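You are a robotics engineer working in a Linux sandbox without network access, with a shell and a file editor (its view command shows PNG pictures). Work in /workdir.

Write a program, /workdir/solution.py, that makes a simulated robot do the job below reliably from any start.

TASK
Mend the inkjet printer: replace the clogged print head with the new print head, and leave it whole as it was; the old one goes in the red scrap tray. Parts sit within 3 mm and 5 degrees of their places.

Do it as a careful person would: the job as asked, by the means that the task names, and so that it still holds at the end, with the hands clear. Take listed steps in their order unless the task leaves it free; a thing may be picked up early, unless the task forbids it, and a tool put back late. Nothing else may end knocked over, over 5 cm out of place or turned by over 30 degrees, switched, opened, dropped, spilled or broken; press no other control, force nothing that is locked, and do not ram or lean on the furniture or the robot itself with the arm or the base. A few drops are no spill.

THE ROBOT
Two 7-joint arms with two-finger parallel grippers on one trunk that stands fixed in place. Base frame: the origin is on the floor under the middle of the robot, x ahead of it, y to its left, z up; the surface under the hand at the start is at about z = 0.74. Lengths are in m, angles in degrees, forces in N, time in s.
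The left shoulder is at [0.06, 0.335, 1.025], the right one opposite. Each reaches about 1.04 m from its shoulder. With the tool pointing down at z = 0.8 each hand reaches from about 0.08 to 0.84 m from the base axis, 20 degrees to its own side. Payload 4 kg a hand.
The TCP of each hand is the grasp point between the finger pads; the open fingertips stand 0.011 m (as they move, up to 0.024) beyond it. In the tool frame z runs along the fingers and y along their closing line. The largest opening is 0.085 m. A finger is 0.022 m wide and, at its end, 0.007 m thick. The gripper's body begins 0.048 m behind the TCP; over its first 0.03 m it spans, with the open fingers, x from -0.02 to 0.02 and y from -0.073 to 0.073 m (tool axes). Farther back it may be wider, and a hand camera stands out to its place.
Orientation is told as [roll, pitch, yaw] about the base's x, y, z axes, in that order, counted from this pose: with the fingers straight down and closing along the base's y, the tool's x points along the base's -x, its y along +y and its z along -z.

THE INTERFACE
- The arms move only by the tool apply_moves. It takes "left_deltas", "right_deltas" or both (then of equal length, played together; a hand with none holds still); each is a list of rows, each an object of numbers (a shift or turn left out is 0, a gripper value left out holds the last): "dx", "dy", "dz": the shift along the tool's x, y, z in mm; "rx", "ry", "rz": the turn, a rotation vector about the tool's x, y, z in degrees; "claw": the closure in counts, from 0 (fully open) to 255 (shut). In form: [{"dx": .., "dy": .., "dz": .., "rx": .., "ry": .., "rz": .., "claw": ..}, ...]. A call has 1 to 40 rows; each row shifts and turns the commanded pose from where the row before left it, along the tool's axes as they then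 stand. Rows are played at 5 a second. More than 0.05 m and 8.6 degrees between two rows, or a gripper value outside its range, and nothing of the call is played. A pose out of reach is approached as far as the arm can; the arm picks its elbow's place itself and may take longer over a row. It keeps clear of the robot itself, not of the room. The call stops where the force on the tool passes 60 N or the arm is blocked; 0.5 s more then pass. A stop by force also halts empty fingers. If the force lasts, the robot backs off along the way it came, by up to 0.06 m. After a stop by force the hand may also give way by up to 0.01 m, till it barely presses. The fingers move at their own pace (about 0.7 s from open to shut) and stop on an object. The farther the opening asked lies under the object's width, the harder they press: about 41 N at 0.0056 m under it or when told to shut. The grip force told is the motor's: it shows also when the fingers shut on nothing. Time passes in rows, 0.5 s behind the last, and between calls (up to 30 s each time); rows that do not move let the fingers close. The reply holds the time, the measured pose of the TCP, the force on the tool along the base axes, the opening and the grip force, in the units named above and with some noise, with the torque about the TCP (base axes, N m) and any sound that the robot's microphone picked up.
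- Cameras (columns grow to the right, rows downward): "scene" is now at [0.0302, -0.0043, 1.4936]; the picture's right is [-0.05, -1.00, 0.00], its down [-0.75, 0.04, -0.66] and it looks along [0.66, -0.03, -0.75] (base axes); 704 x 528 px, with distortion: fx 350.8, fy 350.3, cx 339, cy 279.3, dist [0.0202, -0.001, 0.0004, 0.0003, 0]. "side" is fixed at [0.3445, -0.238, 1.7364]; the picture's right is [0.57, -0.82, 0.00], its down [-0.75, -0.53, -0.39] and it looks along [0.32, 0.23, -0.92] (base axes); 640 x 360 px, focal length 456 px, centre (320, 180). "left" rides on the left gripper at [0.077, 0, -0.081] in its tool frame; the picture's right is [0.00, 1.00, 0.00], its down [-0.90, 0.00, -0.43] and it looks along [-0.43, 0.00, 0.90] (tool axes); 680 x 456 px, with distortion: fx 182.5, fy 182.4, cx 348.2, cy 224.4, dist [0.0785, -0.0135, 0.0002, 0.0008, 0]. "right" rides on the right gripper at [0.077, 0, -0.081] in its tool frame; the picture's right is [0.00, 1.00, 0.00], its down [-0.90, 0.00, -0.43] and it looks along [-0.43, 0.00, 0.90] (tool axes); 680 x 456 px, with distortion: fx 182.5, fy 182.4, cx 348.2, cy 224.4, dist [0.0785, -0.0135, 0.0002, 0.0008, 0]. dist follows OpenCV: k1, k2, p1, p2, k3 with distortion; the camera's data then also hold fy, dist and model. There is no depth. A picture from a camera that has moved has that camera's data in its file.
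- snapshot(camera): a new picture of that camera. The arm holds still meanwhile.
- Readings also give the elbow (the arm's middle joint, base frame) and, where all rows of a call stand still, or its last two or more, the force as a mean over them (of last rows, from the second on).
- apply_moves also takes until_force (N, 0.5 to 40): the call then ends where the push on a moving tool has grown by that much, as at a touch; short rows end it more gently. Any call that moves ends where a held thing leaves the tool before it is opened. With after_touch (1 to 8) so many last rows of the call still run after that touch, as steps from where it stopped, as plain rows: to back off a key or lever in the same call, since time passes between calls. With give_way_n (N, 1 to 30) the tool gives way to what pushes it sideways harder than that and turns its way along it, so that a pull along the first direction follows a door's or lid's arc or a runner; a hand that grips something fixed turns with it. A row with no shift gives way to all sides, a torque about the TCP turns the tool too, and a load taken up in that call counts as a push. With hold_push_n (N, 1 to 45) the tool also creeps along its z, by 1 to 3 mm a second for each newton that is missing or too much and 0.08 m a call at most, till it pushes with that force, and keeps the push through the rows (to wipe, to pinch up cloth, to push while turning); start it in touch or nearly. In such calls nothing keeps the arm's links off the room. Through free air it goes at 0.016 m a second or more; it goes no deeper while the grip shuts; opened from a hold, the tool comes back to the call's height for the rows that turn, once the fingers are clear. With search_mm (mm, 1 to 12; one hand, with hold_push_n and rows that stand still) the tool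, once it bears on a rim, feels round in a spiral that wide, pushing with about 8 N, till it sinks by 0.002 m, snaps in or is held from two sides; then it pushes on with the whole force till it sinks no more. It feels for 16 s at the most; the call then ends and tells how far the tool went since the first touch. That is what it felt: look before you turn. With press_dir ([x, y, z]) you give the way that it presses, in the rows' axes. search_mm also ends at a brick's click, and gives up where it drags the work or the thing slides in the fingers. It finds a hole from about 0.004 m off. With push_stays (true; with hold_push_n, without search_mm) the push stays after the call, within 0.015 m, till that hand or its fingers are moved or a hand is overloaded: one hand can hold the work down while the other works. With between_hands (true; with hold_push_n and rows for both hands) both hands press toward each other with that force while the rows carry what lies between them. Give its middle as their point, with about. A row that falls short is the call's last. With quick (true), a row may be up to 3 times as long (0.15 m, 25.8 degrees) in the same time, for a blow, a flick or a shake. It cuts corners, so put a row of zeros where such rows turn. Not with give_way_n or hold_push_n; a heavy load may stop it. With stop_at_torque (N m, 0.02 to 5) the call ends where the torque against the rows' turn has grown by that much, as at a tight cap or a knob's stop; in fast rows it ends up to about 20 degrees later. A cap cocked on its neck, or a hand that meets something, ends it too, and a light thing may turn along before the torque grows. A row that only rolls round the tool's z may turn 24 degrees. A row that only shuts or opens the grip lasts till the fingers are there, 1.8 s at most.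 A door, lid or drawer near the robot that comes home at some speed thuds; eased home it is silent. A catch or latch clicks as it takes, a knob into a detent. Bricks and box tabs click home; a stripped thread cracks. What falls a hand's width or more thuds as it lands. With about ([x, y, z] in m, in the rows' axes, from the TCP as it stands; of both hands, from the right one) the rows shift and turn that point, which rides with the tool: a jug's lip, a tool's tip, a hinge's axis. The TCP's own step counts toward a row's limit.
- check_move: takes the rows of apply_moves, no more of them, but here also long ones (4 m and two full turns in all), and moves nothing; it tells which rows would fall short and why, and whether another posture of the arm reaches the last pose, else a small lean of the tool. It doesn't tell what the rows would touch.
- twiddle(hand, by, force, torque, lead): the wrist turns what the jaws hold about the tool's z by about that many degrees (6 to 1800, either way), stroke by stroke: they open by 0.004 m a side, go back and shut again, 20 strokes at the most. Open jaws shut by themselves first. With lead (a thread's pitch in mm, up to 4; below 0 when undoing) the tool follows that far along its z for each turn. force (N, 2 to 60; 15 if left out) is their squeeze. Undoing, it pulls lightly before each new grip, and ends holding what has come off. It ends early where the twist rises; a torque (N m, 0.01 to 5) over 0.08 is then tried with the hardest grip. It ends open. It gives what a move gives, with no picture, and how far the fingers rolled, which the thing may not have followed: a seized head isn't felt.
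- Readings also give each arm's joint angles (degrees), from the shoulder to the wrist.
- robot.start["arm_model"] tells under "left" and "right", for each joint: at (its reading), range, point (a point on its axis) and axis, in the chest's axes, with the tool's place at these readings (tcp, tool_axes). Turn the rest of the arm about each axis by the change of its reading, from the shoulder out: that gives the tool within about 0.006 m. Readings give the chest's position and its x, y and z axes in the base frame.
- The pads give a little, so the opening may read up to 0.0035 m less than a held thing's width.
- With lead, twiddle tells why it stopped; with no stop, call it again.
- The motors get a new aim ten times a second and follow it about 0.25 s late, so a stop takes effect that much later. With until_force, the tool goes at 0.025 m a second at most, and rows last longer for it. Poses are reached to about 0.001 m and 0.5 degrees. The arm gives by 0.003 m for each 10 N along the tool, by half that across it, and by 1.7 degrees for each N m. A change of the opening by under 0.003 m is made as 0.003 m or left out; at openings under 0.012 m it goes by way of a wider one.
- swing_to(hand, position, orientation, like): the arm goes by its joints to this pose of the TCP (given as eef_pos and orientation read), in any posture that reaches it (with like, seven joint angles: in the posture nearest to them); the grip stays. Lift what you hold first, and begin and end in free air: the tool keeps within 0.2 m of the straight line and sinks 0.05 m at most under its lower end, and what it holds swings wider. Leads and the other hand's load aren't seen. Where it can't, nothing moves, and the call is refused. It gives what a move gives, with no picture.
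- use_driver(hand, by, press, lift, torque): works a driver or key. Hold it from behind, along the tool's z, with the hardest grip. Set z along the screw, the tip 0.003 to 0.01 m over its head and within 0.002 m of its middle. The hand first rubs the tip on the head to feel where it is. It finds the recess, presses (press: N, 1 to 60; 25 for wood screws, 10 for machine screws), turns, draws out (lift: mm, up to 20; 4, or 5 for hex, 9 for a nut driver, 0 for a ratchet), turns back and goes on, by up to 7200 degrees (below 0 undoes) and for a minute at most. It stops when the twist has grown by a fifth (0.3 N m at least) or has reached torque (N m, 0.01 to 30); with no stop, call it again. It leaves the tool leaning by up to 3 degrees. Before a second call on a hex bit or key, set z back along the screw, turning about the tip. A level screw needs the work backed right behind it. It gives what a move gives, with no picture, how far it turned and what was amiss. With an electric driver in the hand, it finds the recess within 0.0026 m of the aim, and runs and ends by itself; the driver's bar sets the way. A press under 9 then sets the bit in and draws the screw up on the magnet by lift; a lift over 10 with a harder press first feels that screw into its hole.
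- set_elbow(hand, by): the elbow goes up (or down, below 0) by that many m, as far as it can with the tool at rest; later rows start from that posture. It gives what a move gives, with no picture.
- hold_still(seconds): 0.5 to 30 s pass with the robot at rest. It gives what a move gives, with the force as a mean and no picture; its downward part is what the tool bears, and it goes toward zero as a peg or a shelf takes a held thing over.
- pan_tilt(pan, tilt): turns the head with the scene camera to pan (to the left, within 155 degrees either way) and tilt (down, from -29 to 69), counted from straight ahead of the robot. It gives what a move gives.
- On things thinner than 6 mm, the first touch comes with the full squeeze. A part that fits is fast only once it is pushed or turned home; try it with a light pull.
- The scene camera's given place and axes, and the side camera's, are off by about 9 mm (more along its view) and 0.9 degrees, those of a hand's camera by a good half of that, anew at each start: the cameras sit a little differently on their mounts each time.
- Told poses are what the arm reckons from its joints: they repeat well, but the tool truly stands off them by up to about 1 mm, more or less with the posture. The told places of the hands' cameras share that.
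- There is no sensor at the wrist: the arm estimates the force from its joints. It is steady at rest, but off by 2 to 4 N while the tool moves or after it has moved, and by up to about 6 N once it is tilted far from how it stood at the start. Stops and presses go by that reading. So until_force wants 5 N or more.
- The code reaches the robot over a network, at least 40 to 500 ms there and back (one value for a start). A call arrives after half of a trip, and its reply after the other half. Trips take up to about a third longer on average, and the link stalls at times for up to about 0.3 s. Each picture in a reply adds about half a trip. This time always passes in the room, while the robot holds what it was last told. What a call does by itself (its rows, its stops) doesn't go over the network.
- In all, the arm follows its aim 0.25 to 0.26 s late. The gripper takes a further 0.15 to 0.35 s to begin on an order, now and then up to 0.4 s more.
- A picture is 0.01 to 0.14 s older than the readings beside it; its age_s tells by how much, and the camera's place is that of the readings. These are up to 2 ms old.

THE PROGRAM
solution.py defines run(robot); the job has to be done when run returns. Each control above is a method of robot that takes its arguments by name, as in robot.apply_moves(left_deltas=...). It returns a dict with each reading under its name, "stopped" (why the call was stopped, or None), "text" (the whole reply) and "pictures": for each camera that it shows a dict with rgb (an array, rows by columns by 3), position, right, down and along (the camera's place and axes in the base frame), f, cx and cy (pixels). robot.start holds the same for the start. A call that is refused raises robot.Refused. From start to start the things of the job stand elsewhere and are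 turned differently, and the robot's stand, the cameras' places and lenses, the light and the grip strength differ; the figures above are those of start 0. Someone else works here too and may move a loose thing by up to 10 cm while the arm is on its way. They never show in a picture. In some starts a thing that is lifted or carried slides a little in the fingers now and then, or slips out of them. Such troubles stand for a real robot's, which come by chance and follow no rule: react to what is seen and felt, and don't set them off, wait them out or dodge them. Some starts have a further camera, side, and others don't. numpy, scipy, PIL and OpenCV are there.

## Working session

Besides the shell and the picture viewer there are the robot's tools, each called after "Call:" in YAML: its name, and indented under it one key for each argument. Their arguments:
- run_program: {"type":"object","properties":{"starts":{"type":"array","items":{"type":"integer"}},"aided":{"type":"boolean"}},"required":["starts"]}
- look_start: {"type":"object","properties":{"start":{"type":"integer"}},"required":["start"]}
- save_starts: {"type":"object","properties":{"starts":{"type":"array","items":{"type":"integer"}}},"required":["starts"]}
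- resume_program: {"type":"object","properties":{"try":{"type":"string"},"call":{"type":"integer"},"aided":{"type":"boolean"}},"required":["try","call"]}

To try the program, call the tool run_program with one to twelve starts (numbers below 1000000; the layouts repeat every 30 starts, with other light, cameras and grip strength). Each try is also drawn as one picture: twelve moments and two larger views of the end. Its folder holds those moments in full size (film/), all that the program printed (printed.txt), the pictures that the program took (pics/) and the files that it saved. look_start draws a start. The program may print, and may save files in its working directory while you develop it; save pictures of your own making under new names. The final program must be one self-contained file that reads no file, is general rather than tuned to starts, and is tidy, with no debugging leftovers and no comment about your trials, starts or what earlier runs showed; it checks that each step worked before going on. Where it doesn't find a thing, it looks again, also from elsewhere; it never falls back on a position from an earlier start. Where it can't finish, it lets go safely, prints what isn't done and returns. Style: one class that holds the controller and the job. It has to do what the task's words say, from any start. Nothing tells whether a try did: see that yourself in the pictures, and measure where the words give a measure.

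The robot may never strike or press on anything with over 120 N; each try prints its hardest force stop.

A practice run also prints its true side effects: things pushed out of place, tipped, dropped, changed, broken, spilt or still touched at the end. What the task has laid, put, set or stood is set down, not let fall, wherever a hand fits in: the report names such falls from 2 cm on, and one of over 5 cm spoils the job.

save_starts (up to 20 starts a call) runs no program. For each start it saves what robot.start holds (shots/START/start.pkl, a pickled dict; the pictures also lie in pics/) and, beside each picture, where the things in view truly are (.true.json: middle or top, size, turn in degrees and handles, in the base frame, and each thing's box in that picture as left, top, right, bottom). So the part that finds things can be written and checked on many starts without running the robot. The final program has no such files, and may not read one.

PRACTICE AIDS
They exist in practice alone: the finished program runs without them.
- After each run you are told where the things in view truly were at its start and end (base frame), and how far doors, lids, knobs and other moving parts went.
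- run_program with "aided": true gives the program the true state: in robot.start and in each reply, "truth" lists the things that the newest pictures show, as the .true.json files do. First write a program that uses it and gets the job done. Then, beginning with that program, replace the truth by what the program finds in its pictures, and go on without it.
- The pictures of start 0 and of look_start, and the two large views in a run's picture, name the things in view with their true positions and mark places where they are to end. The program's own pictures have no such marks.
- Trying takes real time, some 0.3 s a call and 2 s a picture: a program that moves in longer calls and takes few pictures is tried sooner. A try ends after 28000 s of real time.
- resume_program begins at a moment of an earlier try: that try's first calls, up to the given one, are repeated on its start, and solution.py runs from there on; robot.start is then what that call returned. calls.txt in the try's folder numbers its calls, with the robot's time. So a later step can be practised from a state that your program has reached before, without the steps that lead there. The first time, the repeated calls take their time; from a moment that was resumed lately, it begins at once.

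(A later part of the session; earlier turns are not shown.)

```bash
cd /workdir; cat src/f_job.py | head -n 520
```

```text
# ---------------------------------------------------------------- the job

PARKED = {hand: tool_pose((0.32, 0.52 * side, 1.02), 180 + 35 * side) for hand, side in (("left", 1), ("right", -1))}
PARKED_JOINTS = [-35, 5, 0, 105, 0, 70, 0]
STAGING = {"colour cartridge": (-0.18, -0.15, 0), "black cartridge": (-0.18, -0.06, 0),  # in the printer's frame
           "old head": (-0.18, 0.1, 0), "new head": (-0.18, 0.1, 0)}
BRACE = tool_pose((-0.091, 0.06, 0.084), 35, (-31, -22, 0)) @ TIPS  # fingertips on the front ledge
STRONG_REACH = 0.53  # from the shoulder to where an arm can still pull a part off
MIDFIELD = np.array([0.36, -0.02, TABLE_Z])  # where both arms have room to turn a part over
STILL = [{"dx": 0.0}] * 2
FLAT, TIPPED = (8, 8, 1, 0.3, 0.3, 8), (8, 8, 8, 10, 10, 10)  # slacks of a thing at rest
RAW_MOUNT, TRUED_MOUNT = (4, 4, 10, 0.7, 0.7, 0.7), (1, 1, 2, 0.2, 0.2, 0.2)  # slacks of a hand's camera
SLIDE = (4, 0.5, 3, 0.15, 4, 0.3)  # slack of a part between the fingers
SLIDES = np.array([rigid((x * MM, 0, z * MM), (0, turn, 0))
                   for x, z, turn in grid(range(-12, 13, 2), range(-6, 17, 2), range(-24, 25, 4))])
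GAPES = (0.02, 0.014, 0.009)  # how much wider than a part the fingers open, as room allows
NUDGES = np.array([(0, 0, 0), (0, 1.5, 0), (0, -1.5, 0), (1.5, 0, 0), (-1.5, 0, 0), (0, 3, 0), (0, -3, 0)]) * MM


class Setback(Exception):
    """A step did not work out, and is worth another go."""


class Impasse(Exception):
    """The job cannot be finished."""


class PrinterRepair:
    """Drives the two arms and changes the print head."""

    def __init__(self, robot):
        self.robot, self.readings, self.sounds = robot, robot.start, ""
        self.mounts = dict.fromkeys(("scene", "left", "right"), np.eye(4))
        self.places = {}  # the poses of the things that are at rest
        self.clutter, self.bulk = relief([]), np.zeros(MAP_SHAPE, bool)  # what else is on the table
        self.home = None  # the printer's pose at the outset
        self.held = None  # the part in a hand, and how it is gripped
        self.lost = None  # the name and last place of a thing that has to be looked for
        self.vouched = None  # the part whose pose several views have just borne out
        self.latched = set()  # the parts that were heard to snap in
        self.shunned = []  # hands and tool poses that have failed
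        self.left_behind = []  # the poses that the part at hand was taken from

    # ------------------------------------------------------------ readings and moves

    def tool(self, hand):
        pose = rigid(self.readings[f"{hand}_eef_pos"])
        pose[:3, :3] = Rotation.from_euler("xyz", self.readings[f"{hand}_orientation"], degrees=True).as_matrix()
        return pose @ DOWN

    def width(self, hand):
        return self.readings[f"{hand}_gripper_width"]

    def force(self, hand):
        return np.array(self.readings[f"{hand}_force"])

    def elbow_room(self, hand):
        """How far the elbow can sink before the arm comes near the table."""
        return self.readings[f"{hand}_elbow"][2] - TABLE_Z - 0.1

    def holds(self, hand):
        return self.held is not None and self.held.hand == hand

    def play(self, hand, rows, **options):
        """Plays rows, watching the part in the fingers; tells whether the arm was stopped."""
        for first in range(0, len(rows), 40):
            self.readings = self.robot.apply_moves(**{f"{hand}_deltas": rows[first:first + 40]}, **options)
            self.sounds += str(self.readings.get("heard", ""))
            stopped = self.readings["stopped"] or ""
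            if self.held and (self.width(self.held.hand) < 0.003 or "left the tool" in stopped):
                held, self.held = self.held, None
                self.lost = held.name, (self.tool(held.hand) @ held.grip)[:3, 3]
                raise Setback(f"the {held.name} slipped out of the fingers")
            if stopped:
                return True
        return False

    def set_opening(self, hand, width):
        self.play(hand, [{"claw": round(255 * max(1 - width / WIDEST, 0))}])

    def steer(self, hand, start, end):
        """Moves the arm's aim as from one pose to another, whether or not the tool can follow."""
        return self.play(hand, rows_along(steps_through(hand, [start, end], 0.01)) + STILL)

    def shift(self, hand, step):
        return self.steer(hand, self.tool(hand), shifted(self.tool(hand), step))

    def follow(self, hand, path):
        """Goes through free air along a path of poses; in stages if the tool leans, as the elbow may then sink."""
        goal, leaning = path[-1], tilt_of(path @ DOWN).max() > 25
        while len(path):
            if self.elbow_room(hand) < 0.22:
                self.readings = self.robot.set_elbow(hand=hand, by=0.15)
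            room = self.elbow_room(hand)
            stage, path = np.split(path, [max(int(room / 0.045), 1) if leaning else len(path)])
            stopped = self.play(hand, rows_along(steps_through(hand, [self.tool(hand), *stage], 0.046)) + STILL)
            if stopped or gap(self.tool(hand), stage[-1])[0] > 0.02 or self.elbow_room(hand) < min(room - 0.01, 0.12):
                self.shunned.append((hand, goal))
                raise Setback(f"the {hand} arm did not get where it was going")

    def glide(self, hand, target, pitch=0.012):
        self.follow(hand, between(hand, self.tool(hand), target, pitch))

    def settle(self, hand, target):
        """Glides to a pose as exactly as the arm's friction allows."""
        for _ in range(4):
            if close(self.tool(hand), target, 0.8 * MM, 0.5):
                return
            self.glide(hand, target)

    def feel(self, hand, target, force=6):
        """Goes slowly toward a pose until the tool meets something; tells how far short it stays."""
        short = np.inf
        while True:
            before = short
            path = steps_through(hand, [self.tool(hand), target], 0.003)
            stopped = self.play(hand, rows_along(path), until_force=force)
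            short = gap(self.tool(hand), target)[0]
            if not stopped or before - short < 2 * MM:
                return short

    def bear_down(self, hand, rows, force, **options):
        self.play(hand, rows, hold_push_n=force, press_dir=(-UP @ self.tool(hand)[:3, :3]).tolist(), **options)

    def bulk_of(self, hand):
        """Points of the gripper and of what it holds, in the tool's frame."""
        points = gripper_points(round(self.width(hand) / MM))[::2]
        if self.holds(hand):
            shape = SHAPES[self.held.name]
            return np.vstack([points, place(self.held.grip, np.vstack([shape.corners, shape.skin]))])
        return points

    def ceiling(self, hand):
        """The heights that a hand keeps above: a part is carried low, an empty hand gives things a wide berth."""
        if not self.holds(hand):
            return widened(self.heights(), 0.03) + 0.03
        heights = widened(self.heights(), 0.015)
        return heights + np.where(heights > TABLE_Z + MM, 0.022, 0.013)

    def travel(self, hand, target):
        waypoints, pitch = [self.tool(hand), target], 0.015 if self.holds(hand) else 0.03
        if self.holds(hand) and gap(*waypoints)[0] > 0.1:
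            waypoints.insert(1, detour(hand, *waypoints, self.heights()))
        path = route(hand, waypoints, self.bulk_of(hand), self.ceiling(hand), pitch)
        samples = path[np.linspace(0, len(path) - 1, min(len(path), 40)).astype(int)]
        if "fall short" in self.robot.check_move(**{f"{hand}_deltas": rows_along(samples)})["text"]:
            self.shunned.append((hand, target))
            raise Setback(f"the {hand} arm cannot reach there")
        self.follow(hand, path[1:])

    def swing_home(self, hand):
        position, yaw = PARKED[hand][:3, 3].tolist(), float(yaw_of(PARKED[hand] @ DOWN))
        self.readings = self.robot.swing_to(hand=hand, position=position, orientation=[0, 0, yaw], like=PARKED_JOINTS)

    def park(self, *hands):
        for hand in hands:
            if gap(self.tool(hand), PARKED[hand])[0] > 0.03:
                try:
                    self.travel(hand, PARKED[hand])
                except Setback:
                    self.shift(hand, max(PARKED[hand][2, 3] - self.tool(hand)[2, 3], 0) * UP)
                    if self.tool(hand)[2, 3] < TABLE_Z + 0.2:
                        raise
                    self.swing_home(hand)

    def make_way_for(self, hand):
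        self.park("left" if hand == "right" else "right")

    def let_go(self, hand, opening):
        """Opens the fingers and draws them back along their length."""
        self.held = None
        self.set_opening(hand, opening)
        self.glide(hand, self.tool(hand) @ STANDOFF)

    # ------------------------------------------------------------ what is where

    def things(self, *without):
        return [(SHAPES[name], pose) for name, pose in self.places.items() if name not in without]

    def heights(self, *without):
        return np.maximum(self.clutter, relief(self.things(*without)))

    def seat(self, name):
        return self.places["printer"] @ SEATS[name]

    def seated(self):
        return [name for name in SEATS if name in self.places and close(self.places[name], self.seat(name), 0.004, 6)]

    def move_printer(self, motion):
        for name in ["printer", *self.seated()]:
            self.places[name] = motion @ self.places[name]

    def lies_flat(self, name):
        return (SHAPES[name].rests[:, 2, :3] @ self.places[name][2, :3]).max() > np.cos(np.radians(2))

    def has_arrived(self, name, goal):
        pose = self.places[name]
        on_table = pose[2, 3] + underside(SHAPES[name], pose) < TABLE_Z + 0.01
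        if goal == "tray":
            corners = place(inverse(self.places["tray"]) @ pose, SHAPES[name].corners)
            return on_table and abs(corners[:, :2]).max() < SHAPES["tray"].corners.max()
        return name in self.latched if goal == "printer" else on_table and tilt_of(pose) < 3

    # ------------------------------------------------------------ looking

    def look(self, camera):
        picture = self.robot.snapshot(camera=camera)["pictures"][camera]
        blockers = [(gripper_shape(self.width(hand)), self.tool(hand)) for hand in SHOULDERS]
        return make_view(picture, self.mounts[camera], blockers)

    def load(self):
        return [(SHAPES[self.held.name], self.tool(self.held.hand) @ self.held.grip)] if self.held else []

    def look_around(self, middle, hand=None, aside=0.0):
        """Views of a point from several sides, by the hand that gets there best; from aside they are flatter."""
        hand = hand or (self.held.hand if self.held else "left" if middle[1] >= 0 else "right")
        self.make_way_for(hand)
        if not self.held:
            self.set_opening(hand, WIDEST)
        views = []
        for pose in viewpoints(hand, middle, aside, self.bulk_of(hand), self.ceiling(hand)):
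            try:
                self.travel(hand, pose)
            except Setback:
                if self.readings["stopped"]:
                    raise
                continue
            views.append(self.look(hand))
            views[-1].blockers += self.load()
        return views

    def search(self, name, views, middle, radius, pitch, turns, slack):
        """The best sighting of a thing in weighed views, within so far of a point."""
        places = middle[:2] + grid(*[np.arange(-radius, radius, pitch)] * 2)
        free, others = ~map_at(self.bulk, places), self.things(name)
        return recognise(views, SHAPES[name], turns, places[free] if free.sum() > 8 else places, others, slack)

    def weighed(self, views, *without):
        for view in views:
            weigh(view, self.things(*without), self.bulk)
        return views

    def align(self, camera, views, slack, mount_slack=(0,) * 6):
        """Fits the printer with what sits in it, and the camera on its mount; tells whether the edges agree."""
        names, pivot = ["printer", *self.seated()], self.places["printer"] @ rigid(0.1 * UP)
        group, state = [(SHAPES[name], self.places[name]) for name in names], np.zeros(12)
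        if any(mount_slack):
            state = rough_state(self.weighed(views, *names), group, slack, pivot, mount_slack)
        others = self.things(*names) + self.load()
        motion, mount, share = fit(views, group, others, slack, pivot, mount_slack, state, (6, 5, 4, 3, 2, 2))
        if share > 0.55:
            self.move_printer(motion)
            self.mounts[camera] = self.mounts[camera] @ mount
            for view in views:
                view.pose = view.pose @ mount
        return share > 0.55

    def spot_printer(self):
        """The printer's pose as the head camera has it."""
        shape, places = SHAPES["printer"], grid(np.arange(0.3, 1, 0.015), np.arange(-0.6, 0.6, 0.015))
        self.park("left", "right")
        for pan in (0, 25, -25):
            self.readings = self.robot.pan_tilt(pan=pan, tilt=50)
            views = self.weighed([self.look("scene")], *self.places)
            poses = resting_poses(views, shape, yawed(np.arange(-20, 21, 5)), places, relief([]))
            sighting = best_sighting(views, shape, shortlist(views, shape, poses, 3), [], FLAT)
            if sighting.sure:
                return rigid((*sighting.pose[:2, 3], TABLE_Z), yaw_of(sighting.pose) * UP)
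        raise Impasse("the printer is not to be seen")

    def measure_printer(self, mount_slack):
        """Looks at the printer closely with the right hand, to tell its place and that of the hand's camera."""
        for height in (0.1, 0.14, 0.18):
            views = self.look_around(self.places["printer"][:3, 3] + height * UP, "right")
            if views and self.align("right", views, (20, 20, 0.5, 0.03, 0.03, 3), mount_slack):
                return
            self.move_printer(self.spot_printer() @ inverse(self.places["printer"]))
        raise Impasse("the printer cannot be made out")

    def survey(self):
        """Finds the tray and the new head, and charts what else is on the table."""
        self.park("left", "right")
        view, printer = self.look("scene"), self.places["printer"][:3, 3]
        self.align("scene", [view], (0,) * 6, (8, 8, 15, 0.9, 0.9, 0.9))
        for name in ("tray", "new head"):
            sighting = self.search(name, self.weighed([view], name), printer, 0.55, 0.008, with_yaws(np.eye(4)), FLAT)
            self.places[name] = sighting.pose
            self.clutter, self.bulk = chart_clutter(view, self.things())

    def true_left_camera(self):
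        views = self.look_around(place(self.places["printer"], np.array([(-0.05, 0.1, 0.08)]))[0], "left")
        if not views or not self.align("left", views, (0.7, 0.7, 0.5, 0.03, 0.03, 0.1), RAW_MOUNT):
            print("The left camera could not be checked against the printer.")

    def confirm(self, name, views):
        """Checks in close views that a thing is where it is believed to be, and trues its pose."""
        shape, pose, others = SHAPES[name], self.places[name], self.things(name) + self.load()
        if name == "printer" or name in self.seated():
            if not self.align("right", views, (1.5, 1.5, 0.3, 0.03, 0.03, 0.4)):
                self.measure_printer(TRUED_MOUNT)
                raise Setback("the printer has shifted")
            return
        for view in views:
            weigh(view, others, self.bulk)
        steps = grid(*[np.arange(-12, 13, 3) * MM] * 2, [0], [0], [0], np.arange(-15, 16, 5))
        poses = nudged(pose, steps[:, :3], steps[:, 3:])
        slack = FLAT if self.lies_flat(name) else (2, 2, 1, 2, 2, 2)
        sighting = best_sighting(views, shape, [pose, *shortlist(views, shape, poses, 2)], others, slack)
        if slack == FLAT and name not in ("tray", self.vouched):
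            twin = best_way_round(views, shape, sighting, shape.rests, others, FLAT, margin=0.8)
            if twin.sure and twin is not sighting:
                self.places[name], self.vouched = twin.pose, name
                views = views + self.weighed(self.look_around(twin.pose[:3, 3], aside=0.13), name)
                twin = refine(views, shape, twin.pose, others, FLAT)
                self.places[name] = best_way_round(views, shape, twin, shape.rests, others, FLAT).pose
                raise Setback(f"the {name} lies another way round")
        if sighting.sure:
            self.places[name] = sighting.pose
        elif self.vouched != name:
            self.lost = name, pose[:3, 3]
            raise Setback(f"the {name} is not where it was")

    def inspect(self, name, middle):
        """Sightings of a thing, lying in any way, in fresh views of a place."""
        views, shape = self.weighed(self.look_around(middle)), SHAPES[name]
        if not views:
            return []
        if name == "tray":
            return [self.search(name, views, middle, 0.14, 0.006, with_yaws(np.eye(4)), FLAT)]
        tipped = self.search(name, views, middle, 0.14, 0.006, ALL_TURNS, TIPPED)
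        tipped.merit -= 0.06
        return [self.search(name, views, middle, 0.14, 0.006, with_yaws(shape.rests), FLAT), tipped,
                refine(views, shape, self.seat(name), self.things(), (1, 1, 1.5, 1, 1, 1))]

    def hideouts(self, name, last):
        """Where to look for a lost thing: where it last was, where the head camera suggests, then all round."""
        yield last
        if not self.held:
            self.park("left", "right")
        views = self.weighed([self.look("scene")])
        yield self.search(name, views, last, 0.5, 0.008, with_yaws(SHAPES[name].rests, 30), FLAT).pose[:3, 3]
        printer = self.places["printer"]
        places = place(printer, grid([-0.22, -0.03, 0.16], [-0.3, -0.1, 0.1, 0.3, 0.5], [0.05]))
        yield from sorted(places, key=lambda middle: np.linalg.norm(middle - last))

    def seek(self, name, middle):
        """The sure sightings of a thing near a place; what might be it is looked at again from nearer by."""
        sightings, closer = self.inspect(name, middle), []
        best = likeliest(sightings)
        if best and best.merit > 1.6 and (not best.sure or np.linalg.norm(best.pose[:2, 3] - middle[:2]) > 0.06):
            closer = self.inspect(name, best.pose[:3, 3])
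        return [found for found in closer if found.sure] or [found for found in sightings if found.sure]

    def hunt(self):
        """Looks for the lost thing; a faint sighting counts only when there is no plain one round about."""
        name, last = self.lost
        before, sightings = self.places.get(name), []
        middle = np.append(last[:2], map_at(self.heights(name), last) + 0.02)
        for count, middle in enumerate(self.hideouts(name, middle)):
            self.places.pop(name, None)
            sightings += self.seek(name, middle)
            if sightings and (likeliest(sightings).plain or count > 5):
                break
        if not sightings:
            raise Impasse(f"the {name} is not to be found")
        pose = likeliest(sightings).pose
        self.places[name], self.lost = pose, None
        self.vouched = name if before is not None and gap(before, pose)[0] < 0.008 else None
        near = np.linalg.norm((map_points() - pose[:3, 3]) * LEVEL, axis=-1) < 0.1
        self.clutter[near & ~self.bulk] = TABLE_Z  # it may have been charted as clutter

    def see_grip(self, view):
        """The pose of the held part in the tool's frame, as the hand's camera has it; None if it is unclear."""
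        shape, tool, others = SHAPES[self.held.name], self.tool(self.held.hand), self.things()
        known = tool @ self.held.grip
        poses = [known, *shortlist(self.weighed([view]), shape, tool @ SLIDES @ self.held.grip, 3)]
        best = max((refine([view], shape, pose, others, SLIDE, tool) for pose in poses),
                   key=lambda sighting: sighting.edges + sighting.colours - 8 * gap(known, sighting.pose)[0])
        return inverse(tool) @ best.pose if best.edges > 0.5 and best.colours > 0.4 else None

    def track_grip(self, view):
        """Follows a slide of the held part by how its look has changed."""
        held, seen = self.held, self.see_grip(view)
        if seen is not None and not close(held.seen, seen, 2 * MM, 5):
            held.grip, held.seen = seen @ inverse(held.seen) @ held.grip, seen

    # ------------------------------------------------------------ choosing

    def cost(self, hand, poses):
        """The effort of tool poses, more near those that have failed."""
        return effort(hand, poses) + 4 * sum(alike(poses, pose) for owner, pose in self.shunned if owner == hand)

    def destinations(self, name, goal):
        """Poses in which a part may be set down, each with the cost of all the grasps from there to its goal."""
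        shape, grasps, heights = SHAPES[name], grasps_of(name), widened(self.heights(name), CELL)
        turns = with_yaws(shape.rests)
        turns[:, 2, 3] = -underside(shape, turns)
        wish = place(self.places["printer"], np.array([STAGING[name]]))[0]
        spots = wish * LEVEL + grid(np.arange(-0.18, 0.19, 0.03), np.arange(-0.18, 0.4, 0.03), [TABLE_Z])
        spots = spots[map_at(widened(heights + self.bulk, 0.06), spots) < TABLE_Z + 0.005]
        by_wish, by_midfield = (np.argsort(np.linalg.norm(spots - point, axis=1)) for point in (wish, MIDFIELD))
        spots = spots[np.union1d(by_wish[:14], by_midfield[:12:2])]
        poses = shifted(turns, spots[:, None]).reshape(-1, 4, 4)
        stops = 7 + 10 * np.linalg.norm((poses[:, :3, 3] - wish) * LEVEL, axis=1)
        stops += 6 * sum(alike(poses, pose) for pose in self.left_behind)
        finisher = "left" if goal == "tray" else "right"
        handy = np.min([effort(finisher, poses @ grasp.pose) for grasp in grasps if grasp.seating], 0)
        costs = stops + np.where(tilt_of(poses) < 1, np.minimum(handy, 6), 60)
        on_table = len(poses)
        if goal == "tray":
            poses = np.concatenate([poses, self.places["tray"] @ shifted(turns, 0.004 * UP)])
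            stops, costs = np.append(stops, np.full(len(turns), np.inf)), np.append(costs, tilt_of(turns) / 90)
        efforts = np.concatenate([grasp_efforts(grasp, poses, heights) for grasp in grasps])
        for _ in range(3):
            costs = np.minimum(costs, stops + (efforts + (efforts + costs).min(1, keepdims=True)).min(0))
        return SimpleNamespace(poses=poses, costs=costs, on_table=on_table, heights=heights)

    def best_put(self, name, goal, hand, grip, width, choices):
        """Where a part held in this way is best set down: cost, pose and what takes it (None for the table)."""
        puts = [(np.inf, None, None)]
        if goal == "printer" and hand == "right" and fit_to_seat(name, grip):
            puts.append((self.cost(hand, self.seat(name) @ inverse(grip)), self.seat(name), "printer"))
        tools = choices.poses @ inverse(grip)
        costs = choices.costs + self.cost(hand, tools)
        order = np.argsort(costs)[:np.isfinite(costs).sum()]
        for batch in np.array_split(order, len(order) // 8 + 1):
            batch = batch[clear_of(choices.heights, tools[batch], width, 0.012)]
            if len(batch):
                best = batch[0]
                puts.append((costs[best], choices.poses[best], "tray" if best >= choices.on_table else None))
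                break
        return min(puts, key=lambda put: put[0])

    def best_pick(self, name, goal):
        """The hand, the grasp and the fingers' gape that serve best to take a part on toward its goal."""
        pose, grasps = self.places[name], grasps_of(name)
        if name in self.seated():  # with the camera away from the hand that holds the printer down
            return "right", next(grasp for grasp in grasps if grasp.seating and grasp.pose[1, 0] < 0), 0.018
        choices, tools = self.destinations(name, goal), pose @ np.array([grasp.pose for grasp in grasps])
        picks = []
        for hand in SHOULDERS:
            costs = self.cost(hand, tools)
            for k in np.flatnonzero(costs < np.inf):
                grasp, tool = grasps[k], tools[k:k + 1]
                gape = next((gape for gape in GAPES if clear_of(choices.heights, tool, grasp.width, gape)[0]), None)
                if gape:
                    put = self.best_put(name, goal, hand, inverse(grasp.pose), grasp.width, choices)
                    picks.append((costs[k] + grasp.cost - 200 * gape + put[0], hand, grasp, gape))
        best = min(picks, key=lambda pick: pick[0], default=[np.inf])
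        return best[1:] if best[0] < np.inf else None

    def best_rake(self, name):
        """The hand, its pose on a part's top and the stroke that take the part toward more room."""
        shape, pose, heights = SHAPES[name], self.places[name], self.heights(name)
        skin, ways = place(pose, shape.skin), 0.035 * yawed(np.arange(0, 360, 15))[:, :3, 0]
        room = cv2.distanceTransform(np.uint8(heights < skin[:, 2].min() + 0.008), cv2.DIST_L2, 3)
        way = ways[np.sqrt(map_at(room, skin + 0.6 * ways[:, None])).mean(1).argmax()]
        turns = grid(np.arange(0, 360, 30), *[np.arange(-30, 31, 15)] * 2, [0])
        poses = tool_pose(pose[:3, 3] - 0.35 * way, turns[:, 0], turns[:, 1:]) @ TIPS
        poses[:, 2, 3] += rise_needed(relief([(shape, pose)]), poses, gripper_points(0))
        clear = clear_of(heights, poses, 0, 0) & clear_of(heights, shifted(poses, way), 0, 0)
        costs = {hand: np.where(clear, self.cost(hand, poses), np.inf) for hand in SHOULDERS}
        hand = min(costs, key=lambda hand: costs[hand].min())
        if costs[hand].min() == np.inf:
            raise Impasse(f"the {name} lies where it cannot be taken")
        return hand, poses[costs[hand].argmin()], way

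    # ------------------------------------------------------------ taking and putting

    def rake(self, name):
        """Draws a part out of a tight spot, with the shut fingertips pressed on its top."""
        hand, start, way = self.best_rake(name)
        self.make_way_for(hand)
        self.set_opening(hand, 0)
        self.travel(hand, start @ STANDOFF)
        self.lost = name, self.places[name][:3, 3]
        if self.feel(hand, start @ rigid((0, 0, 0.01))) < 0.02:
            tool = self.tool(hand)
            self.bear_down(hand, STILL + rows_along(steps_through(hand, [tool, shifted(tool, way)], 0.003)), 10)
        self.glide(hand, self.tool(hand) @ STANDOFF)

    def pick(self, name, goal):
        choice = self.best_pick(name, goal)
        if not choice:
            self.rake(name)
            raise Setback(f"the {name} lay too tight for the fingers")
        hand, grasp, gape = choice
        self.make_way_for(hand)
        self.set_opening(hand, grasp.width + gape)
        self.travel(hand, self.places[name] @ grasp.pose @ STANDOFF)
        self.confirm(name, [self.look(hand)])
        target = self.places[name] @ grasp.pose
        self.settle(hand, target @ STANDOFF)
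        self.vouched, seated = None, name in self.seated()
        if self.feel(hand, target, 7) < 0.003:
            self.settle(hand, target)
            resting = self.force(hand)
            self.set_opening(hand, 0)
            if abs(self.width(hand) - grasp.width) < 0.004:
                self.left_behind.append(self.places.pop(name))
                grip = inverse(self.tool(hand)) @ self.left_behind[-1]
                self.held = SimpleNamespace(name=name, hand=hand, grip=grip, seen=grip, width=grasp.width, gape=gape)
                self.take_hold(seated, resting)
                return
        self.shunned.append((hand, target))
        self.lost = name, self.places[name][:3, 3]
        self.let_go(hand, grasp.width + gape)
        raise Setback(f"the fingers missed the {name}")

    def take_hold(self, seated, resting):
        """Notes how the part just gripped looks in the hand, and pulls it free if it sits in the printer."""
        held = self.held
        seen = self.see_grip(self.look(held.hand))
        if seen is not None:
            held.seen = seen
            if not seated and not close(held.grip, seen, 0.005, 6):
                held.grip = seen
        if seated and not self.pull_free(resting):
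```

```bash
cd /workdir; sed -n 520,740p src/f_job.py
```

```text
        if seated and not self.pull_free(resting):
            self.places[held.name] = self.seat(held.name)
            self.let_go(held.hand, held.width + held.gape)
            self.readings = self.robot.set_elbow(hand="right", by=-0.1)
            raise Setback(f"the {held.name} did not come off")

    def pull_free(self, resting):
        """Holds the printer down with the left hand while the right one pulls its part up."""
        brace = self.places["printer"] @ BRACE
        self.set_opening("left", 0)
        self.travel("left", shifted(brace, 0.015 * UP) @ STANDOFF @ STANDOFF)
        self.settle("left", shifted(brace, 0.015 * UP))
        free = False
        if 0.005 < self.feel("left", shifted(brace, -0.012 * UP)) < 0.02:
            self.bear_down("left", STILL * 3, 18, push_stays=True)
            free = self.strain(3 * MM, resting, "pop")
        self.glide("left", shifted(brace, 0.015 * UP) @ STANDOFF @ STANDOFF, 0.02)
        self.park("left")
        return free

    def strain(self, step, resting, sound):
        """Pulls or pushes the held part in small upright steps till it gives, then takes the load off."""
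        start = aim = self.tool("right")
        lever, self.sounds = start[:3, :3] @ self.held.grip[:3, 3], ""
        for _ in range(16):
            load = self.force("right") - resting
            gave = sound in self.sounds or self.tool("right")[2, 3] - start[2, 3] > 0.008
            if gave or abs(load[2]) > 51:
                break
            if step > 0:  # eases sideways loads, which would jam the part
                before, aim = aim, shifted(aim, np.clip(0.15 * load * LEVEL, -1, 1) * MM + (0.07 * step, 0, step))
            else:  # tips the wrist as it gives, so that the push stays on the part's middle
                before, aim = aim, nudged(aim, step * UP, 9 * np.cross(UP, lever))
            self.steer("right", before, aim)
        self.steer("right", aim, self.tool("right"))
        return gave

    def put(self, goal):
        held = self.held
        hand, name, choices = held.hand, held.name, self.destinations(held.name, goal)
        choices.heights -= 2.5 * MM  # a grip is never quite as planned, so a fingertip may touch down first
        cost, pose, taker = self.best_put(name, goal, hand, held.grip, held.width, choices)
        if cost == np.inf:
            self.shunned.append((hand, self.tool(hand)))
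            self.lay_down()
            raise Setback(f"the {name} could not be put anywhere as it was held")
        hover = pose @ inverse(held.grip)
        rise = rise_needed(self.ceiling(hand), hover[None], self.bulk_of(hand))[0]
        self.travel(hand, shifted(hover, rise * UP))
        view = self.look(hand)
        self.track_grip(view)
        if taker:
            before = self.places[taker]
            self.confirm(taker, [view])
            pose = self.places[taker] @ inverse(before) @ pose
        target = pose @ inverse(held.grip)
        if gap(hover, target)[0] > 0.02 or taker == "printer" and not fit_to_seat(name, held.grip):
            raise Setback(f"the {name} has slid in the fingers")
        if taker == "printer":
            self.insert(target, rise)
            self.latched.add(name)
        else:
            self.set_down(target, rise)
        self.places[name] = pose
        self.shunned.clear()
        self.let_go(hand, held.width + 0.016)
        self.confirm(name, [self.look(hand)])

    def set_down(self, target, rise):
        hand = self.held.hand
        self.glide(hand, shifted(target, rise * UP))
        if self.feel(hand, shifted(target, -0.015 * UP)) > 0.03:
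            self.shunned.append((hand, target))
            self.glide(hand, shifted(self.tool(hand), 0.01 * UP))
            raise Setback(f"something lies where the {self.held.name} was to go")

    def lay_down(self):
        """Lowers the held part on whatever is below it, and lets go."""
        held = self.held
        self.feel(held.hand, shifted(self.tool(held.hand), -0.2 * UP))
        self.lost = held.name, (self.tool(held.hand) @ held.grip)[:3, 3]
        self.let_go(held.hand, held.width + held.gape)

    def insert(self, target, rise):
        """Lowers the held part into its seat, a little aside if it meets the rim, and presses it till it snaps."""
        held = self.held
        for nudge in NUDGES:
            self.settle("right", shifted(target, nudge + rise * UP))
            resting, self.sounds = self.force("right"), ""
            self.feel("right", shifted(target, nudge - 0.015 * UP), 7)
            if place(self.tool("right") @ held.grip, SHAPES[held.name].corners)[:, 2].min() < RIM_Z - 0.006:
                if "snap" in self.sounds or self.strain(-3 * MM, resting, "snap"):
                    return
                break
            self.glide("right", shifted(target, nudge + rise * UP))
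        self.shunned.append(("right", target))
        raise Setback(f"the {held.name} did not go into its seat")

    def bring(self, name, goal):
        """Takes a part to the table, the tray or the printer, by as many grasps as it needs."""
        self.left_behind.clear()
        for _ in range(60):
            try:
                if self.lost:
                    self.hunt()
                elif self.held:
                    self.put(goal)
                elif self.has_arrived(name, goal):
                    return
                else:
                    self.pick(name, goal)
            except Setback as setback:
                print(f"Trying again: {setback}.")
        raise Impasse(f"the {name} could not be brought to the {goal}")

    # ------------------------------------------------------------ the printer as a whole

    def drag(self, target, lift):
        """Takes the right hand to a pose although what it grips holds it back, then takes the load off."""
        start = self.tool("right")
        path = steps_through("right", [start, shifted(start, lift), shifted(target, lift)], 0.008)
        if not self.play("right", rows_along(path) + STILL):
            lag = np.clip((target - self.tool("right"))[:3, 3], -0.025, 0.025) * LEVEL
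            if not self.shift("right", lag):
                self.shift("right", (self.tool("right") - target)[:3, 3] * LEVEL - lag - lift)

    def slide_printer(self, goal):
        """Slides the printer to a pose by its front ledge, gripped in line with its middle."""
        for _ in range(3):
            printer = self.places["printer"]
            way = (inverse(printer) @ goal)[:2, 3]
            if close(printer, goal, 0.012, 3):
                return True
            ledge = tool_pose((-0.092, np.clip(-0.116 * way[1] / (way[0] or MM), -0.105, 0.105), 0.09), 90)
            self.make_way_for("right")
            self.set_opening("right", 0.045)
            self.travel("right", printer @ ledge @ STANDOFF)
            if self.feel("right", printer @ ledge, 7) < 0.006:
                self.set_opening("right", 0)
                if abs(self.width("right") - 0.02) < 0.005:
                    self.drag(goal @ ledge, 0.005 * UP * (way[0] > 0))  # pushing would press it on the table
                    self.move_printer(rigid((self.tool("right") - printer @ ledge)[:3, 3] * LEVEL))
            self.let_go("right", 0.045)
            self.measure_printer(TRUED_MOUNT)
        return gap(self.places["printer"], goal)[0] < 0.03

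    def work_place(self):
        """Where the printer is near enough for the right arm to pull its parts off."""
        outward = self.home[:3, 3] - SHOULDERS["right"]
        slant = np.radians(np.clip(1.6 * azimuth_of(outward), -42, 42))
        poses = shifted(self.home, np.multiply.outer(np.arange(0, -0.25, -0.005), (np.cos(slant), np.sin(slant), 0)))
        reach = np.linalg.norm(poses[:, :2, 3] + 0.01 - SHOULDERS["right"][:2], axis=1)
        return poses[abs(reach - STRONG_REACH).argmin()] if reach[0] > STRONG_REACH else self.home

    def rest_place(self):
        """The printer's first place, or the nearest to it where it does not run into the tray."""
        steps = grid(*[np.arange(-0.03, 0.031, 0.005)] * 2, [0])
        poses, shape = shifted(self.home, steps), SHAPES["printer"]
        heights = widened(relief([(SHAPES["tray"], self.places["tray"])]), 0.008)
        covered = (map_at(heights, place(poses, shape.outline)) > TABLE_Z + MM).sum(1)
        return poses[(covered + 100 * np.linalg.norm(steps, axis=1)).argmin()]

    # ------------------------------------------------------------ the steps

    def prepare(self):
        """Finds the things, and draws the printer within the arm's strong reach."""
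        for hand in PARKED:
            with contextlib.suppress(self.robot.Refused):
                self.swing_home(hand)
        self.places["printer"] = self.spot_printer()
        self.places.update({name: self.seat(name) for name in ("old head", "black cartridge", "colour cartridge")})
        self.measure_printer(RAW_MOUNT)
        self.home = self.places["printer"]
        self.survey()
        self.true_left_camera()
        self.slide_printer(self.work_place())
        self.survey()

    def review(self):
        """Makes sure that the old head still lies in the tray."""
        with contextlib.suppress(Setback):
            views = self.look_around(self.places["tray"][:3, 3])
            for name in ("tray", "old head") if views else ():
                self.confirm(name, views)
        self.bring("old head", "tray")

    def tidy_up(self):
        """Sets down what is still held, slides the printer back and takes the hands away."""
        for _ in range(3):
            try:
                if self.held:
                    self.lay_down()
                if "tray" in self.places and not self.slide_printer(self.rest_place()):
                    print("Not done: the printer is not back in its place.")
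                self.park("left", "right")
                return
            except Exception as reason:
                print(f"Tidying up was held up: {reason}.")
        print("Not done: tidying up.")

    def mend(self):
        steps = [("colour cartridge", "table"), ("black cartridge", "table"), ("old head", "tray"),
                 ("new head", "printer"), ("black cartridge", "printer"), ("colour cartridge", "printer")]
        try:
            self.prepare()
            while steps:
                self.bring(*steps[0])
                steps.pop(0)
            self.review()
            print("The new head and both cartridges are seated, and the old head lies in the tray.")
        except Exception as reason:
            left = ", ".join(f"{name} to the {goal}" for name, goal in steps) or "the last check of the tray"
            print(f"Stopping: {reason}. Not done: {left}.")
        self.tidy_up()


def run(robot):
    PrinterRepair(robot).mend()
```

```bash
cd /workdir; cat src/e_plan.py; cat dev/debug.py; cat dev/drops.py; ls runs | tail -n 30
```

```text
# ---------------------------------------------------------------- arms, grasps and routes

DOWN = np.diag([-1.0, 1.0, -1.0, 1.0])
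SHOULDERS = {"left": np.array([0.06, 0.335, 1.025]), "right": np.array([0.06, -0.335, 1.025])}
WIDEST = 0.085
STANDOFF = rigid((0, 0, -0.06))
TIPS = rigid((0, 0, -0.024))  # from the shut fingers' tips to the grasp point
ROW_KEYS = ("dx", "dy", "dz", "rx", "ry", "rz")


def tool_pose(point, yaw, lean=(0, 0, 0)):
    """The tool at a point: fingers down and turned by yaw, then leant by a level rotation vector."""
    return rigid(point, lean) @ yawed(yaw) @ DOWN


def azimuth_of(vectors):
    return np.degrees(np.arctan2(vectors[..., 1], vectors[..., 0]))


def posture(hand, poses):
    """The wrist's place, counted from the shoulder, and its roll, counted from the middle of its range."""
    arm = poses[..., :3, 3] - 0.31 * poses[..., :3, 2] - SHOULDERS[hand]
    return arm, (yaw_of(poses @ DOWN) - azimuth_of(arm)) % 360 - 180


def effort(hand, poses):
    """How awkward tool poses are for an arm that must also withdraw from them; infinite when out of reach."""
    arm, roll = posture(hand, poses)
    fingers = poses[..., :3, 2]
    reach = np.linalg.norm([arm + 0.06 * UP, arm - 0.06 * fingers], axis=-1).max(0)
    lean, inward = tilt_of(poses @ DOWN), -(unit(arm * LEVEL) * fingers).sum(-1)
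    cost = lean / 25 + (lean / 50) ** 4 + (roll / 125) ** 4
    cost = cost + 50 * np.maximum(reach - 0.68, 0) + 4 * np.maximum(inward, 0)
    roomy = (np.linalg.norm(arm, axis=-1) > 0.3) & (arm[..., 0] > 0.17)
    supple = (lean < 63) & (abs(roll) + 0.6 * lean < 140) & (inward < 0.4)
    return np.where(roomy & supple & (reach < 0.71), cost, np.inf)


def between(hand, start, end, pitch):
    """Even steps from one tool pose to another, the way round that keeps the wrist within its range."""
    ends = np.array([start, end])
    arms, rolls = posture(hand, ends)
    yaws = azimuth_of(arms) + rolls + 180
    states = np.column_stack([ends[:, :3, 3], turn_of(ends @ DOWN @ yawed(-yaws)), yaws])
    change = states[1] - states[0]
    distance, angle = np.linalg.norm(change[:3]), np.linalg.norm(change[3:6]) + abs(change[6])
    count = max(int(max(distance / pitch, angle / 8) + 0.999), 1)
    path = states[0] + np.arange(1, count + 1)[:, None] / count * change
    return tool_pose(path[:, :3], path[:, 6], path[:, 3:6])


def steps_through(hand, waypoints, pitch):
    return np.concatenate([waypoints[:1]] + [between(hand, *pair, pitch) for pair in zip(waypoints, waypoints[1:])])


def rows_along(poses):
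    """The rows for apply_moves that lead from each pose to the next."""
    steps = inverse(poses[:-1]) @ poses[1:]
    return [dict(zip(ROW_KEYS, row)) for row in np.column_stack([steps[:, :3, 3] / MM, turn_of(steps)]).tolist()]


def widened(heights, margin):
    return cv2.dilate(heights, disc(margin / CELL))


def detour(hand, start, end, heights):
    """The pose by which the way between two poses is short and leads over little but bare table."""
    path, heights = between(hand, start, end, 0.01), widened(heights, 0.05) - TABLE_Z
    vias = shifted(path[len(path) // 2], grid(*[np.arange(-0.2, 0.21, 0.02)] * 2, [0]))
    cost = 0.01 * np.minimum(effort(hand, vias), 1000)
    for stop in (start[:3, 3], end[:3, 3]):
        legs = vias[:, :3, 3] - stop
        below = map_at(heights, stop + spread(0, 1, 0.05)[:, None, None] * legs).mean(0)
        cost += np.linalg.norm(legs, axis=1) * (1 + 30 * below)
    return vias[cost.argmin()]


def route(hand, waypoints, points, heights, pitch):
    """Steps that keep the tool's points above the heights: straight up, through the waypoints, straight down."""
    path = steps_through(hand, waypoints, pitch)
    levels = np.pad(path[:, 2, 3] + np.maximum(rise_needed(heights, path, points), 0), 1, mode="edge")
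    path[:, 2, 3] = np.max([levels[:-2], levels[1:-1], levels[2:]], 0)
    descent = between(hand, path[-1], waypoints[-1], 0.012)
    return np.concatenate([steps_through(hand, [waypoints[0], *path], 1.5 * pitch), descent])


def viewpoints(hand, middle, aside, points, heights):
    """Up to three tool poses above the heights from which the hand's camera sees a point from different sides."""
    outward, found = middle - SHOULDERS[hand], []
    leans = np.multiply.outer(np.arange(0, 51, 10), unit(np.cross(outward, UP)))
    for roll in (-105, 0, 105):
        poses = tool_pose(middle, azimuth_of(outward) + 180 + roll, leans) @ rigid((0, aside, -0.1))
        poses[:, 2, 3] += np.maximum(rise_needed(heights, poses, points), 0)
        costs = effort(hand, poses) + 20 * poses[:, 2, 3]
        if costs.min() < np.inf:
            found.append(poses[costs.argmin()])
    return found


@functools.cache
def gripper_points(millimetres):
    """Points all over the gripper at this opening, closer together on the fingers."""
    points = []
    for box in gripper_shape(millimetres * MM).boxes:
        pitch = 0.005 if box[1, 2] > -0.04 else 0.012
        lattice = grid(*[np.linspace(low, high, int((high - low) / pitch) + 2) for low, high in box.T])
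        points.append(lattice[~within(box, lattice, -1e-6)])
    return np.vstack(points)


@functools.cache
def grasps_of(name):
    """The ways to take a part by two opposite faces; those straight down on its top are fit to seat it."""
    shape, grasps, axes = SHAPES[name], [], np.eye(3)
    depths = (0.017 if "head" in name else 0.013, 0.009)
    for box, axis, angle, flip, depth in itertools.product(shape.boxes, range(3), range(0, 360, 15), (1, -1), depths):
        half, closing = (box[1] - box[0]) / 2, flip * axes[axis]
        approach = np.cos(np.radians(angle)) * axes[axis - 1] + np.sin(np.radians(angle)) * axes[axis - 2]
        extent, width = approach ** 2 @ half, 2 * half[axis]
        pose = rigid(box.mean(0) - approach * (max(extent - depth, 3 * MM - extent) + tip_length(width)))
        pose[:3, :3] = np.column_stack([np.cross(closing, approach), closing, approach])
        points = np.vstack([gripper_points(round(width / MM) + gape) for gape in (2, 20)])
        points = place(pose, points[points[:, 2] > -0.06])
        if not any(within(other, points).any() for other in shape.boxes):
            seating = (axis, angle, depth) == (0, 180, depths[0]) and (box == shape.boxes[-1]).all()
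            cost = 0.5 * (not seating) + (depth < 0.01)
            grasps.append(SimpleNamespace(pose=pose, width=width, seating=seating, cost=cost))
    return grasps


def clear_of(heights, poses, width, gape):
    """Which tool poses leave room for the open fingers, for their way in and for their closing."""
    opened, closed = gripper_points(round((width + gape) / MM)), gripper_points(round(width / MM))
    swept = np.vstack([opened, closed[closed[:, 2] > 0], place(STANDOFF, opened[::3])])
    return rise_needed(heights, poses, swept) < -1.5 * MM


def grasp_efforts(grasp, poses, heights):
    """For each hand, the cost of a grasp on a part in each of the poses; infinite where it plainly lacks room."""
    tools = poses @ grasp.pose
    efforts = np.array([effort(hand, tools) for hand in SHOULDERS]) + grasp.cost
    reachable = np.flatnonzero(efforts.min(0) < np.inf)
    if len(reachable):
        corners = np.vstack([grid(*box.T) for box in gripper_shape(grasp.width + 0.014).boxes])
        efforts[:, reachable[rise_needed(heights, tools[reachable], corners) > -2 * MM]] = np.inf
    return efforts


def fit_to_seat(name, grip):
    """Whether a part with this pose in the tool's frame can be pressed into its seat."""
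    return any(grasp.seating and close(inverse(grip), grasp.pose, 0.01, 10) for grasp in grasps_of(name))


# ================================================================ development logging
import pickle as _pickle, time as _time, traceback as _tb
_NAMES={'colour cartridge':'colour ink cartridge','black cartridge':'black ink cartridge','old head':'clogged print head','new head':'new print head','tray':'red scrap tray','printer':'inkjet printer'}
import builtins as _bi
_LOG=[]
def print(*a):
    line=' '.join(map(str,a))
    with open('log.txt','a') as f: f.write(line+'\n')
    if line.startswith(('Stopping','Tidying')):
        with open('log.txt','a') as f: f.write(_tb.format_exc())
    if line.startswith(('Trying','Stopping','Tidying','Not done','The ','Traceback','real time')): _LOG.append(line[:1500].replace('Trying again: the ','').replace(' out of the fingers',''))
np.set_printoptions(suppress=True,linewidth=220)
def _show(T): return 'p%s r%s'%((T[:3,3]*1e3).round(1).tolist(),turn_of(T).round(1).tolist())
def _tp(T): return 'p%s yaw %.1f tilt %.1f'%((T[:3,3]*1e3).round(1).tolist(),yaw_of(T),tilt_of(T))
class _Spy:
    def __init__(s,r): s._r=r; s.truth={}; s.fresh=[]; s.n=0; s.calls=0; s.start=r.start; s.Refused=r.Refused
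    def __getattr__(s,k):
        f=getattr(s._r,k)
        def g(**kw):
            rep=f(**kw); s.calls+=1
            if rep.get('truth'):
                s.fresh=rep['truth']
                for o in rep['truth']: s.truth[o['name']]=o
            if k=='snapshot': s.pic=rep['pictures'][kw['camera']]
            elif k=='check_move':
                if 'fall short' in rep['text']: print('      CHECK',rep['text'][:400].replace('\n',' '))
            else:
                h=kw.get('hand') or ('left' if 'left_deltas' in kw else 'right'); rows=kw.get(h+'_deltas',[])
                print('      #%d %s'%(s.calls,k[:5]),h[0],len(rows),'t',rep['t'],rep[h+'_eef_pos'],rep[h+'_orientation'],'F',rep[h+'_force'],'w',rep[h+'_gripper_width'],'j',[round(j) for j in rep[h+'_joint angles']],'e',rep[h+'_elbow'][2],{a:b for a,b in kw.items() if a=='until_force'} or '',(rep['stopped'] or '')[:90],rep.get('heard',''))
            return rep
        return g
def _true(spy,name):
    for o in spy.fresh:
        if o['name']==_NAMES[name]:
            T=rigid(o['centre'],(0,0,o['yaw']+90))
            if name=='printer': T[:3,3]-=T[:3,0]*0.024
            if name in('printer','tray'): T[2,3]=0.74
            return T,o['tilt']
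def _err(self,name,pose):
    t=_true(self.robot,name)
    if t is None: return '%s: %s'%(name,_tp(pose))
    return '%s: %s ERR %s dyaw %.1f (true tilt %d)'%(name,_tp(pose),((pose-t[0])[:3,3]*1e3).round(1).tolist(),(yaw_of(pose)-yaw_of(t[0])+180)%360-180,t[1])
_fit,_best=fit,best_sighting
def fit(views,group,*a,**k):
    r=_fit(views,group,*a,**k)
    if len(group)>1 or len(a)>3 and np.any(a[3]): print('    fit share %.2f'%r[2],'mount',_show(r[1]))
    return r
_twin=best_way_round; _QUIET=[0]
def best_way_round(*a,**k):
    r=_twin(*a,**k)
    if r is not a[2]: print('    twin merit %.2f pattern %.2f vs %.2f %.2f'%(r.merit,400*r.pattern,a[2].merit,400*a[2].pattern),'SURE' if r.sure else 'unsure',_tp(r.pose))
    return r
def best_sighting(*a,**k):
    r=_best(*a,**k)
    if not _QUIET[0]: print('    sighting e %.2f c %.2f o %.2f'%(r.edges,r.colours,r.odds),'m %.2f'%r.merit,'SURE' if r.sure else 'unsure',_tp(r.pose))
    return r
class _Debug(PrinterRepair):
    def look(self,camera):
        v=super().look(camera); r=self.robot; r.n+=1; tag='%03d_%s'%(r.n,camera)
        print('    look',tag)
        state={k:x for k,x in vars(self).items() if k not in('robot','readings','clutter','bulk')}
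        _pickle.dump(dict(r.pic,hand=camera,rep={k:x for k,x in self.readings.items() if k!='pictures'},truth=r.fresh,state=state),open(tag+'.pkl','wb'))
        return v
    def survey(self):
        super().survey(); np.savez_compressed('clutter.npz',clutter=self.clutter,bulk=self.bulk)
        print('  survey',[_tp(self.places[n]) for n in('tray','new head')])
    def rake(self,name):
        print('RAKE',name); super().rake(name)
    def confirm(self,name,view):
        print('  confirm',name); super().confirm(name,view); print('  confirmed',_err(self,name,self.places[name]))
    def measure_printer(self,*a):
        super().measure_printer(*a); print('  measured',_err(self,'printer',self.places['printer']),'mount',_show(self.mounts['right']))
    def hunt(self):
        n=self.lost[0]; print('HUNT',self.lost); t=_time.time(); super().hunt(); print('  found',_err(self,n,self.places[n]),'%.0f s'%(_time.time()-t))
    def see_grip(self,view):
        s=super().see_grip(view); h=self.held; T=self.tool(h.hand)
        print('  grip known',_err(self,h.name,T@h.grip))
        if s is not None: print('  grip seen ',_err(self,h.name,T@s),'| vs ref %.1f mm %.1f deg'%(gap(h.seen,s)[0]*1e3,gap(h.seen,s)[1]))
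        return s
    def best_pick(self,name,goal):
        t=_time.time(); r=super().best_pick(name,goal)
        if r: print('PICK',name,goal,r[0],'seating',r[1].seating,'w',round(r[1].width*1e3),'gape',r[2],_tp(self.places[name]@r[1].pose@DOWN),'%.1f s'%(_time.time()-t))
        return r
    def put(self,goal):
        print('PUT',self.held.name,goal); super().put(goal)
    def slide_printer(self,goal):
        print('SLIDE to',_tp(goal)); return super().slide_printer(goal)
def run(robot):
    t=_time.time()
    try: _Debug(_Spy(robot)).mend()
    except Exception: print(_tb.format_exc())
    print('real time %.0f s, cpu %.0f s'%(_time.time()-t,_time.process_time())); _bi.print(' | '.join(_LOG)[-1400:])


class _Debug(_Debug):
    """practice only: lets each part go once over the printer, to exercise the recovery"""
    def follow(self,hand,path):
        if not hasattr(self,'dropped'): self.dropped=set(); self.rng=np.random.default_rng(int(_time.time()*1000)%2**31)
        h=self.held
        if h and h.hand==hand and len(path)>8 and (h.name,len(self.latched)) not in self.dropped:
            local=(inverse(self.places['printer'])@path@h.grip)[:,:3,3]
            over=np.flatnonzero((local[:,0]>-0.1)&(abs(local[:,1])<0.19)&(local[:,0]<0.1)&(local[:,2]>0.13))
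            if len(over)>2:
                self.dropped.add((h.name,len(self.latched)))
                if self.rng.random()<0.6:
                    k=max(int(self.rng.choice(over))-2,0); rows=rows_along(np.concatenate([[self.tool(hand)],path]))[:k+4]
                    rows[k]['claw']=round(255*(1-(h.width+0.02)/WIDEST)); self.held=None; self.play(hand,rows+STILL)
                    self.lost=h.name,(self.tool(hand)@h.grip)[:3,3]
                    raise Setback(f'the {h.name} TESTDROP')
        super().follow(hand,path)
025_start14
026_start43
026_start44
026_start45
026_start46
026_start47
026_start48
026_start49
026_start50
026_start51
026_start52
027_start53
027_start54
027_start55
027_start56
027_start57
027_start60
027_start61
027_start62
027_start63
027_start64
028_start61
029_start61
030_start61
031_start1
031_start13
031_start16
031_start22
031_start25
031_start7
```

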